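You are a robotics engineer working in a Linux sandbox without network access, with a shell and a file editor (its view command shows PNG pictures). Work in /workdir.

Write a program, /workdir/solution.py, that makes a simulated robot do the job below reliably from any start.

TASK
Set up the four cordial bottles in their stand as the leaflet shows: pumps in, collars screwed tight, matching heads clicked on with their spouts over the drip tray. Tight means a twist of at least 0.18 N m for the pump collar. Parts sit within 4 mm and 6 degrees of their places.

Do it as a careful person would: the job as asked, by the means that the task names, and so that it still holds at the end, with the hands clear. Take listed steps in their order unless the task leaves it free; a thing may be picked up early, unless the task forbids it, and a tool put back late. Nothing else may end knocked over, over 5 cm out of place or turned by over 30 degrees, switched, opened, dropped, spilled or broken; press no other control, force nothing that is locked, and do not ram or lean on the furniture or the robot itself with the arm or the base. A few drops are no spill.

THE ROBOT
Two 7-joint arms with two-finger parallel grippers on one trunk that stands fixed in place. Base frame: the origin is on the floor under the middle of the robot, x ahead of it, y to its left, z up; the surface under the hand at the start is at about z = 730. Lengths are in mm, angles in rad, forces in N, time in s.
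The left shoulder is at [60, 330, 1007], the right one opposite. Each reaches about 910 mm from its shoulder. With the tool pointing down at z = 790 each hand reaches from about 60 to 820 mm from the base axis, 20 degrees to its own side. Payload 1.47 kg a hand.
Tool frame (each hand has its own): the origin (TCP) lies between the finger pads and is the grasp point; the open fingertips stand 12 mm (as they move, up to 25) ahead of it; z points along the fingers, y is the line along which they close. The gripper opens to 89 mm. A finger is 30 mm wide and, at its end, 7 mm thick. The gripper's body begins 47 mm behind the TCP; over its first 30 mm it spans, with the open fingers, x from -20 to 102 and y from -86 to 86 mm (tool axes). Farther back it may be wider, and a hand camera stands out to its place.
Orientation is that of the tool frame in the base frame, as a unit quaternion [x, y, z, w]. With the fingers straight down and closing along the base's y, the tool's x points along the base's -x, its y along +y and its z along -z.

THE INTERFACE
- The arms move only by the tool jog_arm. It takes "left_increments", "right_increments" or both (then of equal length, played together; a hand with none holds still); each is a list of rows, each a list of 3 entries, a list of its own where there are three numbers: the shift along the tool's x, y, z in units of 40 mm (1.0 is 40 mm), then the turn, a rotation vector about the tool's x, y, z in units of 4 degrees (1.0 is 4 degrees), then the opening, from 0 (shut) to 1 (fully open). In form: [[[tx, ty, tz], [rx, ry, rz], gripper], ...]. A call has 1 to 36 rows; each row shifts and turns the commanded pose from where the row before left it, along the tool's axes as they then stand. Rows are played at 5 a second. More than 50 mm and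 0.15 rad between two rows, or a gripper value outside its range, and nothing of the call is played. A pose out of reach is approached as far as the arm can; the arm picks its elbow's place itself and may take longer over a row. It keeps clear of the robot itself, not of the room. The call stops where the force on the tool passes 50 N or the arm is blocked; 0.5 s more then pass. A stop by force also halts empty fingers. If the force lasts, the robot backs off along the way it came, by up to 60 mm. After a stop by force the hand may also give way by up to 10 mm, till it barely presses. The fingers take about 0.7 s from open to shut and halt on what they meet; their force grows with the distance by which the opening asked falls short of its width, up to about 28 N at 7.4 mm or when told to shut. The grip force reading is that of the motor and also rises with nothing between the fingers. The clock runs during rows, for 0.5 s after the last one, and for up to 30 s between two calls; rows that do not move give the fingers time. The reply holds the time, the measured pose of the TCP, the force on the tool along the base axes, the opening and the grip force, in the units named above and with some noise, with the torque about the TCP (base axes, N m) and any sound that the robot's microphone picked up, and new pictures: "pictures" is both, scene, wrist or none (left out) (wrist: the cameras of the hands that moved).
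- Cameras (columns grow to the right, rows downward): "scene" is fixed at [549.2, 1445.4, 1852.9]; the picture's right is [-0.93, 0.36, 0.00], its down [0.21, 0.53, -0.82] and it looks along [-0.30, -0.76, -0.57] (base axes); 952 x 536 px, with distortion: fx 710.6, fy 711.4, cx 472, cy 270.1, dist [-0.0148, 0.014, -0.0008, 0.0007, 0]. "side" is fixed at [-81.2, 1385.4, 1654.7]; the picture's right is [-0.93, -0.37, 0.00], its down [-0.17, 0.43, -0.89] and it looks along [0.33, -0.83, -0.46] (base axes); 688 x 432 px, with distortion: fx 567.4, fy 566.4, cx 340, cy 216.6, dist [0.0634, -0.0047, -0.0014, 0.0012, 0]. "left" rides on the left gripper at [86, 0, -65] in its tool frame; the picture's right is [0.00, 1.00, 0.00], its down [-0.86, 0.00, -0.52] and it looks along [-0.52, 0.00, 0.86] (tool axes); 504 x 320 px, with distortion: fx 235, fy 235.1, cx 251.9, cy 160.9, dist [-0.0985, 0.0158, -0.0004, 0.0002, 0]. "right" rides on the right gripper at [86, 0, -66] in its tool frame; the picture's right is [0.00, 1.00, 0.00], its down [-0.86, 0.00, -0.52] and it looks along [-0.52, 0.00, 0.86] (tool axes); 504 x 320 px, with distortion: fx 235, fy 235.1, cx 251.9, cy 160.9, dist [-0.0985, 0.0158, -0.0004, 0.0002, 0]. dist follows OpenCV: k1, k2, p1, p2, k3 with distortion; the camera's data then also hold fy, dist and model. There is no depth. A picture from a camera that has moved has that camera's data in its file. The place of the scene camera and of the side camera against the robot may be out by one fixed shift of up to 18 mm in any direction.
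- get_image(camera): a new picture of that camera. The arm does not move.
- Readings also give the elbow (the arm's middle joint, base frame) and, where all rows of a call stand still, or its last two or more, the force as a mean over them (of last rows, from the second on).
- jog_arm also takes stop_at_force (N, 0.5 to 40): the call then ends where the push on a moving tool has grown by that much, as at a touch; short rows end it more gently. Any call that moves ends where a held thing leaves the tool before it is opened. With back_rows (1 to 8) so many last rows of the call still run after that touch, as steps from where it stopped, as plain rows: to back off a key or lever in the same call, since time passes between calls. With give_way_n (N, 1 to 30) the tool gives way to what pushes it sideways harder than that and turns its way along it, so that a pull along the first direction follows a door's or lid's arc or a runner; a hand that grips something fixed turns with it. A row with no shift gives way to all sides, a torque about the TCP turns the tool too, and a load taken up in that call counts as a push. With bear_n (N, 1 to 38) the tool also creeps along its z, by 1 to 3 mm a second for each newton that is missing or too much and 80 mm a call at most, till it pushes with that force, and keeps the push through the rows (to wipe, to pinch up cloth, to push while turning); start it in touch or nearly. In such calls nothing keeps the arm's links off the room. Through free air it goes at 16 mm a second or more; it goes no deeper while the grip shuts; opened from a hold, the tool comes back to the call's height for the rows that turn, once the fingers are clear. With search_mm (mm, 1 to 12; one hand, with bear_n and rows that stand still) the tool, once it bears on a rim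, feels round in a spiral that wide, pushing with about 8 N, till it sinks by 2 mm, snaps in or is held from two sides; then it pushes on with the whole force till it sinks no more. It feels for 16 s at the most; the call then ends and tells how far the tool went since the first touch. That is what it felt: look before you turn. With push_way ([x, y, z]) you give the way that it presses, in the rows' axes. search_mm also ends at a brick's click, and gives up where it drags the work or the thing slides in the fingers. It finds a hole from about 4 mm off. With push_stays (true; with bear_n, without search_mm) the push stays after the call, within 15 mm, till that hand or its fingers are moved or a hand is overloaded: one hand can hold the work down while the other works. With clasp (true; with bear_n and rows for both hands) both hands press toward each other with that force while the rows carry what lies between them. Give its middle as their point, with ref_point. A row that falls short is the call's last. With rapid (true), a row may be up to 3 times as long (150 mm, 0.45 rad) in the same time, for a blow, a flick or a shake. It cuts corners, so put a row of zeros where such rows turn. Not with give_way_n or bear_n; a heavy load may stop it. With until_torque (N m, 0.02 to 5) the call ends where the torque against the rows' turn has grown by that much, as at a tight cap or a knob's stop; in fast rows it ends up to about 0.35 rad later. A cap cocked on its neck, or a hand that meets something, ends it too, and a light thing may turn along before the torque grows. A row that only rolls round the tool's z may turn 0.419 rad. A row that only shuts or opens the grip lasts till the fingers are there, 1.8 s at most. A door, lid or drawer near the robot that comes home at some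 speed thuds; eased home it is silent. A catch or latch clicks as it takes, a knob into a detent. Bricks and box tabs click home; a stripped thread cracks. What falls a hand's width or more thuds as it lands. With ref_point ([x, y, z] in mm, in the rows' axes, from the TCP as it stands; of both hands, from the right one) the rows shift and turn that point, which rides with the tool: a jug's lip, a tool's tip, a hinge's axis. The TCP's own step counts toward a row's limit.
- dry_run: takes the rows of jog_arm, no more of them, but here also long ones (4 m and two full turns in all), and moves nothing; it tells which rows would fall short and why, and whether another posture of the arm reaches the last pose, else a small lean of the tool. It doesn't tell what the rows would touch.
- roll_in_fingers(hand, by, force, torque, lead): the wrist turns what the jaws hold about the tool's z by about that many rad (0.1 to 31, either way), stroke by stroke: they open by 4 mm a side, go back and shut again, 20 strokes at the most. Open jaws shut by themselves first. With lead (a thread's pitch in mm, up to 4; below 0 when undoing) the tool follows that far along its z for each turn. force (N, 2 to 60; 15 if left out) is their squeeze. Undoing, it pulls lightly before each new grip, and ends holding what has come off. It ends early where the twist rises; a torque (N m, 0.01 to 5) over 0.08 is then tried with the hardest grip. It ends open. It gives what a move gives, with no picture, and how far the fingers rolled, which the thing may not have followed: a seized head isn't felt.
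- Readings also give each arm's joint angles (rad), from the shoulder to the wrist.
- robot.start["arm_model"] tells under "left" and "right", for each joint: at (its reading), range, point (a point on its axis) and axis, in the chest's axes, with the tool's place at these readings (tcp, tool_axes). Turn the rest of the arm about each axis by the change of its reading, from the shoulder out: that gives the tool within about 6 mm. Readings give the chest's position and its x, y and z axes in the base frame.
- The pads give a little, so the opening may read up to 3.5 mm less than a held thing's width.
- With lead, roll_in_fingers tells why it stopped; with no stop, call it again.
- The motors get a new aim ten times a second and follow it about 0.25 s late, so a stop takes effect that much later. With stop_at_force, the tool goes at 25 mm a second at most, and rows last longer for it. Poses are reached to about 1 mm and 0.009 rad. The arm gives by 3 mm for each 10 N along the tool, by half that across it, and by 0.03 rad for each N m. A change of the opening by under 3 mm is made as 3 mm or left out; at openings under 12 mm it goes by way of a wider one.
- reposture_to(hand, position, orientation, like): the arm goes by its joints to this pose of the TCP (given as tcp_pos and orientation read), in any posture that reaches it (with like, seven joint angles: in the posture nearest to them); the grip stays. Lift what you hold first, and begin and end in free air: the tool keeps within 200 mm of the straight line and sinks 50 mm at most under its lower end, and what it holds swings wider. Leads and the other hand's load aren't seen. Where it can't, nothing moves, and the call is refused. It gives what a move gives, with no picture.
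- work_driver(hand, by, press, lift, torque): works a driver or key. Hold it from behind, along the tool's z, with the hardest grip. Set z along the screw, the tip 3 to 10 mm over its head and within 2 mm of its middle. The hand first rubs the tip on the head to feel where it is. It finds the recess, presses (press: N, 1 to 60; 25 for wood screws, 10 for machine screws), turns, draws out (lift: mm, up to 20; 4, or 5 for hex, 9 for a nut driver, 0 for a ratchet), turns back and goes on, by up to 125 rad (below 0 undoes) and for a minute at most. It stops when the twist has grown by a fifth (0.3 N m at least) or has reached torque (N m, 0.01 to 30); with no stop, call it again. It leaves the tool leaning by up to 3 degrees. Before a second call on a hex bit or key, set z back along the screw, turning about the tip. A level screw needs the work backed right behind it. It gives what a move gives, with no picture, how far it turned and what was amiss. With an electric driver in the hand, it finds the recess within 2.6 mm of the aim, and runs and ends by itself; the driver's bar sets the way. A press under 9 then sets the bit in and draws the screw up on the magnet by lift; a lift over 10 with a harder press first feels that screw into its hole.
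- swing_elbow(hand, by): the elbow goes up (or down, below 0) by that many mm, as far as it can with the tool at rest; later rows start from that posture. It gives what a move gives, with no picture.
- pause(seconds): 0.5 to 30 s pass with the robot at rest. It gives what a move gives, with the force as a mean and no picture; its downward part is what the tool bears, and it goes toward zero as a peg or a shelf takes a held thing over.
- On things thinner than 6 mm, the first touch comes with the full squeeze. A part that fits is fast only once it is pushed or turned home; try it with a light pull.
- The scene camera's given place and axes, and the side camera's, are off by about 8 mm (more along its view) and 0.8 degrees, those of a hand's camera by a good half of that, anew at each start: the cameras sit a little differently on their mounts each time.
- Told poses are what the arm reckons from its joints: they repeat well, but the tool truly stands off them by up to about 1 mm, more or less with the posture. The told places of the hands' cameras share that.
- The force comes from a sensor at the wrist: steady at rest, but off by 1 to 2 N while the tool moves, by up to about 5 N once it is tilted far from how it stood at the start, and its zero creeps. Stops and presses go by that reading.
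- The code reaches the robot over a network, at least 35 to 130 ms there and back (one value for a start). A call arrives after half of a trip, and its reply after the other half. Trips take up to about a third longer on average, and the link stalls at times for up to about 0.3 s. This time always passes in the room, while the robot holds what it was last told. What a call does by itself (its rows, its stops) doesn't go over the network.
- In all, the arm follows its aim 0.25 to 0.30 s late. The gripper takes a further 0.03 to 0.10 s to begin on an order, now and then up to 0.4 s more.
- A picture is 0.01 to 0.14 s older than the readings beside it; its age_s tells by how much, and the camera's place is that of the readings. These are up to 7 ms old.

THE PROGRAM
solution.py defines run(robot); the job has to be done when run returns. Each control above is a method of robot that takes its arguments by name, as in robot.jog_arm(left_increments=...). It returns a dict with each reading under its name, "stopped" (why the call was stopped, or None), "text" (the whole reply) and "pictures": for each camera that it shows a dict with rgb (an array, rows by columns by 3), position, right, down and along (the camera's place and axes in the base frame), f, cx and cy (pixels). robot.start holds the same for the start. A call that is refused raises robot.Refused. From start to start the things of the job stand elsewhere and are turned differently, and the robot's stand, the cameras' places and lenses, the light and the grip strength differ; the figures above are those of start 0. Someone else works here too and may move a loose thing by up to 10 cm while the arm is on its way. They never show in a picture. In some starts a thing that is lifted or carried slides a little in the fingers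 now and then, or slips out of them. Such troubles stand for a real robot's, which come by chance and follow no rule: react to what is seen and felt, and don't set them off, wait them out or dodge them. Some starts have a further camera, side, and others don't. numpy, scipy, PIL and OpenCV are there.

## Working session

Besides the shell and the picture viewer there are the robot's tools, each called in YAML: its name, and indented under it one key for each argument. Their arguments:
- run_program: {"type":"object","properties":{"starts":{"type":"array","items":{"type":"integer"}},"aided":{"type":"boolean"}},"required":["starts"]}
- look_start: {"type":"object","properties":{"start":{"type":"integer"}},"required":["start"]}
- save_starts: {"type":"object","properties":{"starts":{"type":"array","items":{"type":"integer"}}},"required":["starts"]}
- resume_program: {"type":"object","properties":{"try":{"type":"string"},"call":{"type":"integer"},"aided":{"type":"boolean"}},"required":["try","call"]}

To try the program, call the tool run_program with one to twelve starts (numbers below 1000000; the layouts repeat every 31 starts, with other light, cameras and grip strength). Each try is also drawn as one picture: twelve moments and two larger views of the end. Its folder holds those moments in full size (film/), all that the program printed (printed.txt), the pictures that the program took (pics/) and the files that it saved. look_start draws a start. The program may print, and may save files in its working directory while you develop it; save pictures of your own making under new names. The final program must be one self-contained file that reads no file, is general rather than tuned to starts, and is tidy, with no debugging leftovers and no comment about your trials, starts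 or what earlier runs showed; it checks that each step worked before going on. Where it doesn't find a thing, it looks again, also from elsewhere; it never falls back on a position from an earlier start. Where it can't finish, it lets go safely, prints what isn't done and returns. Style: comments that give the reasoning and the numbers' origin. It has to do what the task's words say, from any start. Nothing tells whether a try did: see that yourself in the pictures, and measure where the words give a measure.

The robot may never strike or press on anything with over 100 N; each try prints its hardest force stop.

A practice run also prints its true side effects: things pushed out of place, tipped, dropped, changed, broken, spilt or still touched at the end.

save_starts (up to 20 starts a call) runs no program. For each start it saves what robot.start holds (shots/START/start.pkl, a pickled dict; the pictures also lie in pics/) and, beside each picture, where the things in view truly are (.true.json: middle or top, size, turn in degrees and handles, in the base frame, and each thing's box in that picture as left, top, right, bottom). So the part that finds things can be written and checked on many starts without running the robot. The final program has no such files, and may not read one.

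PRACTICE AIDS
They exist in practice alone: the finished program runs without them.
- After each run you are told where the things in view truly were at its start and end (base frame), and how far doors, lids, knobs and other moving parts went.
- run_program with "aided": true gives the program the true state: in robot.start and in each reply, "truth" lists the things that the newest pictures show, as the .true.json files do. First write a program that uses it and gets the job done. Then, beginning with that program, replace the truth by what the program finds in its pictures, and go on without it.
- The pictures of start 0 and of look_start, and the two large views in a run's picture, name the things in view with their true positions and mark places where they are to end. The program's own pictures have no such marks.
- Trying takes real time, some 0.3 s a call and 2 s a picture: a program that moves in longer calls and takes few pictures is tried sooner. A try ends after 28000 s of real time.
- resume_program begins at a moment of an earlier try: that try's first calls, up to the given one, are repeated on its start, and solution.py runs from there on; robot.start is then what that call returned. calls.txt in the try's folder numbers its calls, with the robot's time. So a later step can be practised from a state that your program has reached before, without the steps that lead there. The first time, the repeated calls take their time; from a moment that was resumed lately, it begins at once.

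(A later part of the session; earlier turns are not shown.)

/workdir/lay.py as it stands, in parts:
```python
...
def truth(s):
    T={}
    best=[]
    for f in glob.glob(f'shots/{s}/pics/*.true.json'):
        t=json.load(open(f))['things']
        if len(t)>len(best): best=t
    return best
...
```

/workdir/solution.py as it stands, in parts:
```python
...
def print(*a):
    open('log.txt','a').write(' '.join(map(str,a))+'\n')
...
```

View /workdir/start0/pics/000_scene.png

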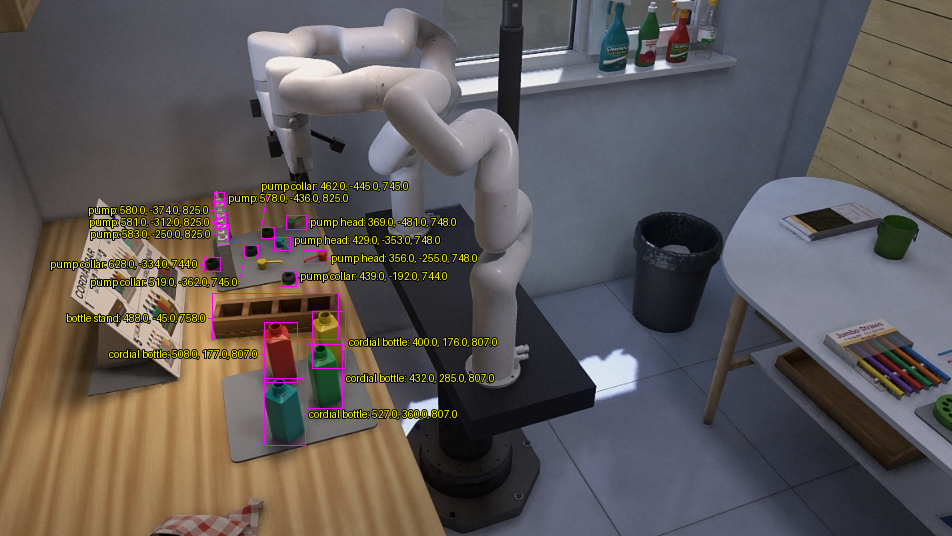

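View /workdir/v/lay.png

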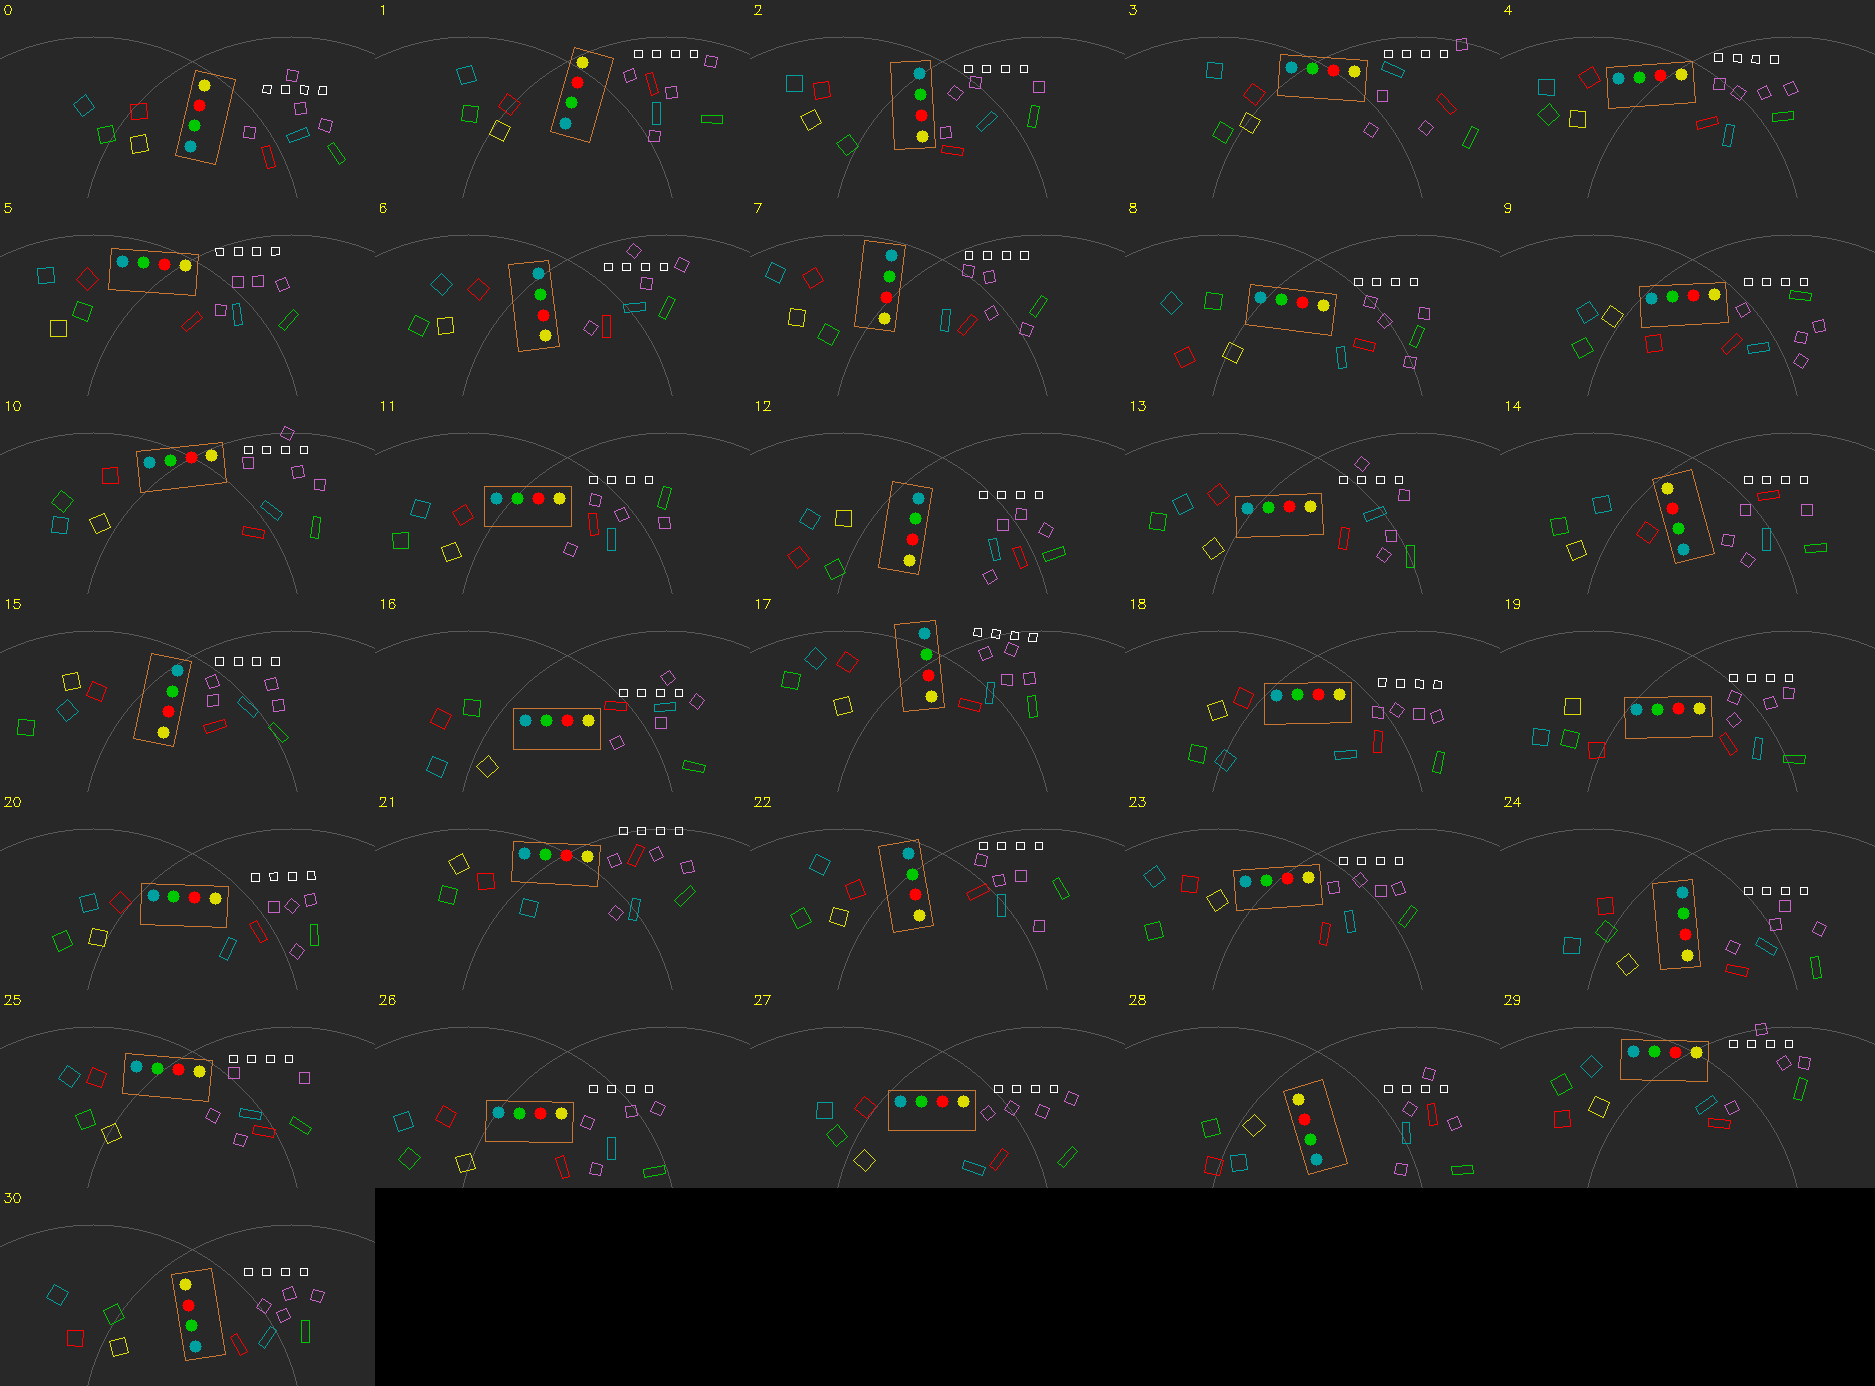

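```bash
cd /workdir && cat base.py && ls runs && cat mont.py && python3 -c "
from lay import truth
for s in (3,4,7,9,10):
    print(s)
    for t in truth(s): print('  ',{k:v for k,v in t.items() if k in('name','centre','yaw','tilt','size','foot_top_z')})
" | cut -c1-170 | head -60; python3 -c "
from lay import truth
print(truth(7)[1:5])"
```

```text
import numpy as np, cv2, pickle, time
from scipy.spatial.transform import Rotation as Rot

DOWN = np.array([[-1.,0,0],[0,1,0],[0,0,-1]])
CAM_T = np.array([86.,0,-65.5])
def rz(a): return Rot.from_euler('z',a,degrees=True).as_matrix()
def ry(a): return Rot.from_euler('y',a,degrees=True).as_matrix()
def rx(a): return Rot.from_euler('x',a,degrees=True).as_matrix()
def tool(yaw=0,pitch=0):
    "pitch>0: fingers lean forward (away from the camera side)"
    return rz(yaw)@ry(-pitch)@DOWN

class Arm:
    def __init__(s,robot,side,st):
        s.r=robot;s.side=side;s.st=st
        s.g=s.st['r'][side+'_gripper_width']/89
        s.sync()
    def sync(s):
        s.p=s.pos();s.R=s.rot()
    def pos(s): return np.array(s.st['r'][s.side+'_tcp_pos'],float)
    def rot(s): return Rot.from_quat(s.st['r'][s.side+'_orientation']).as_matrix()
    def force(s): return np.array(s.st['r'][s.side+'_force'],float)
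    def width(s): return s.st['r'][s.side+'_gripper_width']
    def rows(s,p,R,g,step=40,ang=8,p0=None,R0=None):
        p0=s.p if p0 is None else p0; R0=s.R if R0 is None else R0
        rv=Rot.from_matrix(R0.T@R).as_rotvec()
        n=max(1,int(np.ceil(np.linalg.norm(p-p0)/step)),int(np.ceil(np.degrees(np.linalg.norm(rv))/ang)))
        out=[]
        for i in range(n):
            Ri=R0@Rot.from_rotvec(rv*i/n).as_matrix()
            out.append([list(map(float,Ri.T@(p-p0)/n/40)),list(map(float,np.degrees(rv)/n/4)),float(g)])
        return out
    def go(s,p=None,R=None,w=None,step=40,ang=8,hold=0,quiet=False,**kw):
        p=s.p if p is None else np.array(p,float); R=s.R if R is None else R
        if w is not None: s.g=min(1,max(0,w/89))
        rows=s.rows(p,R,s.g,step,ang)+[[[0,0,0],[0,0,0],float(s.g)]]*hold
        while rows:
            r=s.r.jog_arm(**{s.side+'_increments':rows[:36]},**kw); rows=rows[36:]
            s.st['r']=r
            if r['stopped']: break
        s.p=p;s.R=R
        if not quiet:
            print(s.side,'t',r['time'],'go',np.round(p,1),'err',np.round(s.pos()-p,1),np.round(np.degrees(Rot.from_matrix(s.rot()@R.T).as_rotvec()),2),'F',r[s.side+'_force'],'T',r[s.side+'_ft_torque'],'w',s.width(),r[s.side+'_gripper_force'],[e[:110] for e in extra(r)])
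        if r['stopped'] or 'bear_n' in kw or 'give_way_n' in kw or 'short' in r['text']: s.sync()
        return r
    def grip(s,w,**kw): return s.go(w=w,**kw)
    def repost(s,p,R,**kw):
        r=s.r.reposture_to(hand=s.side,position=list(map(float,p)),orientation=list(map(float,Rot.from_matrix(R).as_quat())),**kw)
        s.st['r']=r;s.p=np.array(p,float);s.R=R
        print(s.side,'repost',np.round(s.pos()-p,1),r[s.side+'_joint angles'])
    def cam_at(s,target,dist,R):
        "put the camera dist from target, looking at it"
        along=R@np.array([-0.518,0,0.8555])
        return s.go(np.array(target)-along*dist-R@CAM_T,R)
    def pic(s,name=None):
        r=s.r.get_image(camera=s.side)
        P=r['pictures'][s.side]
        if name:
            P=dict(P);P['tcp']=s.pos();P['R']=s.rot();P['truth']=r.get('truth');P['w']=s.width()
            pickle.dump(P,open(name+'.pkl','wb'))
        return P
def extra(r):
    return [l for l in r['text'].split('\n') if not l.startswith(('left_','right_','chest','time','left joints','right joints'))]
class Kin:
    def __init__(s,m,chest):
        s.at=np.array(m['at']);s.pt=np.array(m['point'])+chest;s.ax=np.array(m['axis']);s.ax/=np.linalg.norm(s.ax,axis=1,keepdims=True)
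        s.tcp=np.array(m['tcp'])+chest;s.R=np.array(m['tool_axes']).T;s.rng=np.array(m['range'])
    def fk(s,q):
        n=len(q);R=np.tile(np.eye(3),(n,1,1));t=np.zeros((n,3));A=[];P=[]
        for j in range(7):
            P.append(R@s.pt[j]+t);A.append(R@s.ax[j])
            R=R@Rot.from_rotvec((q[:,j,None]-s.at[j])*s.ax[j]).as_matrix();t=P[-1]-R@s.pt[j]
        return R@s.tcp+t,R@s.R,np.stack(P,1),np.stack(A,1)
    def ik(s,p,R):
        p=np.array(p,float).reshape(-1,3);R=np.array(R).reshape(-1,3,3)
        q=np.tile([0,0.1,0,1.5,0,1.2,0.],(len(p),1));d=p-200*R[:,:,2]-s.pt[0]
        e=s.fk(q[:1])[0][0]-s.pt[0]
        q[:,0]=(np.arctan2(d[:,1],d[:,0])-np.arctan2(e[1],e[0]))*s.ax[0,2]
        use=[0,1,3,4,5]
        for i in range(20):
            x,Q,P,A=s.fk(q)
            J=np.concatenate([np.cross(A,x[:,None]-P)/300,np.cross(A,Q[:,None,:,2])],2)[:,use]
            e=np.c_[(p-x)/300,R[:,:,2]-Q[:,:,2]]
            q[:,use]+=np.clip(np.linalg.solve(J@J.transpose(0,2,1)+1e-3*np.eye(5),J@e[:,:,None])[:,:,0],-.3,.3)
        q[:,6]=np.arctan2(np.sum(np.cross(Q[:,:,0],R[:,:,0])*A[:,6],1),np.sum(Q[:,:,0]*R[:,:,0],1))
        return q,np.linalg.norm(e,axis=1)*300
003_start0
004_start19
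005_start19
006_start19
007_start19
008_start19
009_start0
009_start10
009_start14
009_start3
009_start7
009_start9
010_start16
010_start17
010_start18
010_start21
010_start22
010_start24
010_start26
010_start28
010_start29
010_start30
010_start4
010_start6
011_start31
011_start34
011_start35
011_start38
011_start45
011_start49
011_start53
011_start57
import sys,cv2,numpy as np
def mont(files,out,cols=2,scale=1.0,labels=None):
    ims=[]
    for i,f in enumerate(files):
        im=cv2.imread(f) if isinstance(f,str) else f
        im=cv2.resize(im,None,fx=scale,fy=scale,interpolation=cv2.INTER_CUBIC)
        cv2.putText(im,labels[i] if labels else (f[-28:] if isinstance(f,str) else str(i)),(3,14),0,0.45,(0,255,255),1)
        ims.append(im)
    h=max(i.shape[0] for i in ims);w=max(i.shape[1] for i in ims)
    rows=(len(ims)+cols-1)//cols
    M=np.zeros((rows*h,cols*w,3),np.uint8)
    for k,im in enumerate(ims):
        M[k//cols*h:k//cols*h+im.shape[0],k%cols*w:k%cols*w+im.shape[1]]=im
    cv2.imwrite(out,M)
if __name__=='__main__':
    mont(sys.argv[4:],sys.argv[1],int(sys.argv[2]),float(sys.argv[3]))
3
   {'name': 'bottle stand', 'centre': [620.0, -19.0, 758.0], 'size': [290.0, 135.0, 56.0], 'yaw': -94.0, 'tilt': 0, 'foot_top_z': [730.0, 786.0]}
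   {'name': 'cordial bottle', 'centre': [645.0, 342.0, 807.0], 'size': [52.0, 52.0, 142.0], 'yaw': -93.0, 'tilt': 0, 'foot_top_z': [736.0, 878.0]}
   {'name': 'pump', 'centre': [700.0, -237.0, 825.0], 'size': [26.0, 26.0, 162.0], 'yaw': -90.0, 'tilt': 0, 'foot_top_z': [744.0, 906.0]}
   {'name': 'cordial bottle', 'centre': [438.0, 314.0, 807.0], 'size': [52.0, 52.0, 142.0], 'yaw': 59.0, 'tilt': 0, 'foot_top_z': [736.0, 878.0]}
   {'name': 'pump', 'centre': [700.0, -299.0, 825.0], 'size': [26.0, 26.0, 162.0], 'yaw': -90.0, 'tilt': 0, 'foot_top_z': [744.0, 906.0]}
   {'name': 'cordial bottle', 'centre': [566.0, 209.0, 807.0], 'size': [52.0, 52.0, 142.0], 'yaw': -128.0, 'tilt': 0, 'foot_top_z': [736.0, 878.0]}
   {'name': 'pump', 'centre': [700.0, -361.0, 825.0], 'size': [26.0, 26.0, 162.0], 'yaw': -90.0, 'tilt': 0, 'foot_top_z': [744.0, 906.0]}
   {'name': 'cordial bottle', 'centre': [470.0, 224.0, 807.0], 'size': [52.0, 52.0, 142.0], 'yaw': -120.0, 'tilt': 0, 'foot_top_z': [736.0, 878.0]}
   {'name': 'pump', 'centre': [700.0, -423.0, 825.0], 'size': [26.0, 26.0, 162.0], 'yaw': -90.0, 'tilt': 0, 'foot_top_z': [744.0, 906.0]}
   {'name': 'pump collar', 'centre': [559.0, -218.0, 745.0], 'size': [36.0, 36.0, 19.0], 'yaw': -90.0, 'tilt': 0, 'foot_top_z': [736.0, 755.0]}
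   {'name': 'pump head', 'centre': [648.0, -254.0, 748.0], 'size': [26.0, 71.0, 25.0], 'yaw': 157.0, 'tilt': 0, 'foot_top_z': [736.0, 761.0]}
   {'name': 'pump collar', 'centre': [454.0, -363.0, 745.0], 'size': [36.0, 36.0, 19.0], 'yaw': -129.0, 'tilt': 0, 'foot_top_z': [736.0, 755.0]}
   {'name': 'pump head', 'centre': [422.0, -511.0, 742.0], 'size': [26.0, 71.0, 25.0], 'yaw': 65.0, 'tilt': 180, 'foot_top_z': [730.0, 755.0]}
   {'name': 'pump collar', 'centre': [446.0, -180.0, 743.0], 'size': [36.0, 36.0, 19.0], 'yaw': -125.0, 'tilt': 11, 'foot_top_z': [729.0, 757.0]}
   {'name': 'pump head', 'centre': [533.0, -431.0, 748.0], 'size': [26.0, 71.0, 25.0], 'yaw': -46.0, 'tilt': 0, 'foot_top_z': [736.0, 761.0]}
   {'name': 'pump collar', 'centre': [732.0, -483.0, 743.0], 'size': [36.0, 36.0, 19.0], 'yaw': -175.0, 'tilt': 11, 'foot_top_z': [730.0, 756.0]}
4
   {'name': 'bottle stand', 'centre': [597.0, 137.0, 758.0], 'size': [290.0, 135.0, 56.0], 'yaw': -86.0, 'tilt': 0, 'foot_top_z': [730.0, 786.0]}
   {'name': 'cordial bottle', 'centre': [589.0, 485.0, 807.0], 'size': [52.0, 52.0, 142.0], 'yaw': 179.0, 'tilt': 0, 'foot_top_z': [736.0, 878.0]}
   {'name': 'pump', 'centre': [689.0, -89.0, 825.0], 'size': [26.0, 26.0, 162.0], 'yaw': -92.0, 'tilt': 0, 'foot_top_z': [744.0, 906.0]}
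   {'name': 'cordial bottle', 'centre': [497.0, 478.0, 807.0], 'size': [52.0, 52.0, 142.0], 'yaw': -48.0, 'tilt': 0, 'foot_top_z': [736.0, 878.0]}
   {'name': 'pump', 'centre': [686.0, -151.0, 825.0], 'size': [26.0, 26.0, 162.0], 'yaw': -92.0, 'tilt': 0, 'foot_top_z': [744.0, 906.0]}
   {'name': 'cordial bottle', 'centre': [621.0, 341.0, 807.0], 'size': [52.0, 52.0, 142.0], 'yaw': 121.0, 'tilt': 0, 'foot_top_z': [736.0, 878.0]}
   {'name': 'pump', 'centre': [683.0, -213.0, 825.0], 'size': [26.0, 26.0, 162.0], 'yaw': -92.0, 'tilt': 0, 'foot_top_z': [744.0, 906.0]}
   {'name': 'cordial bottle', 'centre': [483.0, 381.0, 807.0], 'size': [52.0, 52.0, 142.0], 'yaw': 87.0, 'tilt': 0, 'foot_top_z': [736.0, 878.0]}
   {'name': 'pump', 'centre': [681.0, -275.0, 825.0], 'size': [26.0, 26.0, 162.0], 'yaw': -92.0, 'tilt': 0, 'foot_top_z': [744.0, 906.0]}
   {'name': 'pump collar', 'centre': [600.0, -91.0, 745.0], 'size': [36.0, 36.0, 19.0], 'yaw': 86.0, 'tilt': 0, 'foot_top_z': [736.0, 755.0]}
   {'name': 'pump head', 'centre': [428.0, -122.0, 748.0], 'size': [26.0, 71.0, 25.0], 'yaw': -101.0, 'tilt': 0, 'foot_top_z': [736.0, 761.0]}
   {'name': 'pump collar', 'centre': [571.0, -155.0, 745.0], 'size': [36.0, 36.0, 19.0], 'yaw': -126.0, 'tilt': 0, 'foot_top_z': [736.0, 755.0]}
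   {'name': 'pump head', 'centre': [492.0, -303.0, 752.0], 'size': [26.0, 71.0, 25.0], 'yaw': -176.0, 'tilt': 18, 'foot_top_z': [729.0, 776.0]}
   {'name': 'pump collar', 'centre': [571.0, -241.0, 745.0], 'size': [36.0, 36.0, 19.0], 'yaw': 26.0, 'tilt': 0, 'foot_top_z': [736.0, 755.0]}
   {'name': 'pump head', 'centre': [471.0, -51.0, 748.0], 'size': [26.0, 71.0, 25.0], 'yaw': -166.0, 'tilt': 0, 'foot_top_z': [736.0, 761.0]}
   {'name': 'pump collar', 'centre': [585.0, -330.0, 743.0], 'size': [36.0, 36.0, 19.0], 'yaw': 23.0, 'tilt': 12, 'foot_top_z': [729.0, 757.0]}
7
   {'name': 'bottle stand', 'centre': [586.0, 208.0, 758.0], 'size': [290.0, 135.0, 56.0], 'yaw': 173.0, 'tilt': 0, 'foot_top_z': [730.0, 786.0]}
   {'name': 'cordial bottle', 'centre': [629.0, 555.0, 807.0], 'size': [52.0, 52.0, 142.0], 'yaw': -116.0, 'tilt': 0, 'foot_top_z': [736.0, 878.0]}
   {'name': 'pump', 'centre': [688.0, -90.0, 825.0], 'size': [26.0, 26.0, 162.0], 'yaw': -90.0, 'tilt': 0, 'foot_top_z': [744.0, 906.0]}
   {'name': 'cordial bottle', 'centre': [425.0, 378.0, 805.0], 'size': [52.0, 52.0, 142.0], 'yaw': 149.0, 'tilt': 11, 'foot_top_z': [729.0, 882.0]}
   {'name': 'pump', 'centre': [689.0, -152.0, 825.0], 'size': [26.0, 26.0, 162.0], 'yaw': -90.0, 'tilt': 0, 'foot_top_z': [744.0, 906.0]}
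   {'name': 'cordial bottle', 'centre': [614.0, 430.0, 807.0], 'size': [52.0, 52.0, 142.0], 'yaw': -58.0, 'tilt': 0, 'foot_top_z': [736.0, 878.0]}
   {'name': 'pump', 'centre': [689.0, -214.0, 825.0], 'size': [26.0, 26.0, 162.0], 'yaw': -90.0, 'tilt': 0, 'foot_top_z': [744.0, 906.0]}
   {'name': 'cordial bottle', 'centre': [482.0, 483.0, 807.0], 'size': [52.0, 52.0, 142.0], 'yaw': -98.0, 'tilt': 0, 'foot_top_z': [736.0, 878.0]}
   {'name': 'pump', 'centre': [689.0, -276.0, 825.0], 'size': [26.0, 26.0, 162.0], 'yaw': -90.0, 'tilt': 0, 'foot_top_z': [744.0, 906.0]}
   {'name': 'pump collar', 'centre': [497.0, -165.0, 745.0], 'size': [36.0, 36.0, 19.0], 'yaw': 32.0, 'tilt': 0, 'foot_top_z': [736.0, 755.0]}
   {'name': 'pump head', 'centre': [473.0, -12.0, 742.0], 'size': [26.0, 71.0, 25.0], 'yaw': -95.0, 'tilt': 0, 'foot_top_z': [730.0, 755.0]}
   {'name': 'pump collar', 'centre': [616.0, -158.0, 745.0], 'size': [36.0, 36.0, 19.0], 'yaw': 101.0, 'tilt': 0, 'foot_top_z': [736.0, 755.0]}
   {'name': 'pump head', 'centre': [519.0, -321.0, 743.0], 'size': [26.0, 71.0, 25.0], 'yaw': -124.0, 'tilt': 30, 'foot_top_z': [721.0, 765.0]}
   {'name': 'pump collar', 'centre': [637.0, -88.0, 745.0], 'size': [36.0, 36.0, 19.0], 'yaw': 81.0, 'tilt': 0, 'foot_top_z': [736.0, 755.0]}
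   {'name': 'pump head', 'centre': [457.0, -85.0, 748.0], 'size': [26.0, 71.0, 25.0], 'yaw': 47.0, 'tilt': 0, 'foot_top_z': [736.0, 761.0]}
   {'name': 'pump collar', 'centre': [441.0, -281.0, 745.0], 'size': [36.0, 36.0, 19.0], 'yaw': 73.0, 'tilt': 0, 'foot_top_z': [736.0, 755.0]}
9
   {'name': 'bottle stand', 'centre': [524.0, 28.0, 758.0], 'size': [290.0, 135.0, 56.0], 'yaw': -87.0, 'tilt': 0, 'foot_top_z': [730.0, 786.0]}
   {'name': 'cordial bottle', 'centre': [499.0, 349.0, 807.0], 'size': [52.0, 52.0, 142.0], 'yaw': 122.0, 'tilt': 0, 'foot_top_z': [736.0, 878.0]}
   {'name': 'pump', 'centre': [600.0, -187.0, 825.0], 'size': [26.0, 26.0, 162.0], 'yaw': -90.0, 'tilt': 0, 'foot_top_z': [744.0, 906.0]}
   {'name': 'cordial bottle', 'centre': [381.0, 365.0, 807.0], 'size': [52.0, 52.0, 142.0], 'yaw': -60.0, 'tilt': 0, 'foot_top_z': [736.0, 878.0]}
   {'name': 'pump', 'centre': [600.0, -249.0, 825.0], 'size': [26.0, 26.0, 162.0], 'yaw': -90.0, 'tilt': 0, 'foot_top_z': [744.0, 906.0]}
   {'name': 'cordial bottle', 'centre': [395.0, 127.0, 756.0], 'size': [52.0, 52.0, 142.0], 'yaw': -82.0, 'tilt': 90, 'foot_top_z': [730.0, 782.0]}
   {'name': 'pump', 'centre': [600.0, -311.0, 825.0], 'size': [26.0, 26.0, 162.0], 'yaw': -90.0, 'tilt': 0, 'foot_top_z': [744.0, 906.0]}
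   {'name': 'cordial bottle', 'centre': [484.0, 264.0, 807.0], 'size': [52.0, 52.0, 142.0], 'yaw': 146.0, 'tilt': 0, 'foot_top_z': [736.0, 878.0]}
[{'name': 'cordial bottle', 'centre': [629.0, 555.0, 807.0], 'size': [52.0, 52.0, 142.0], 'yaw': -116.0, 'tilt': 0, 'foot_top_z': [736.0, 878.0], 'box': [231, 288, 262, 341]}, {'name': 'pump', 'centre': [688.0, -90.0, 825.0], 'size': [26.0, 26.0, 162.0], 'yaw': -90.0, 'tilt': 0, 'foot_top_z': [744.0, 906.0], 'box': [328, 140, 337, 182]}, {'name': 'cordial bottle', 'centre': [425.0, 378.0, 805.0], 'size': [52.0, 52.0, 142.0], 'yaw': 149.0, 'tilt': 11, 'foot_top_z': [729.0, 882.0], 'box': [334, 267, 367, 314]}, {'name': 'pump', 'centre': [689.0, -152.0, 825.0], 'size': [26.0, 26.0, 162.0], 'yaw': -90.0, 'tilt': 0, 'foot_top_z': [744.0, 906.0], 'box': [336, 131, 344, 172]}]
```

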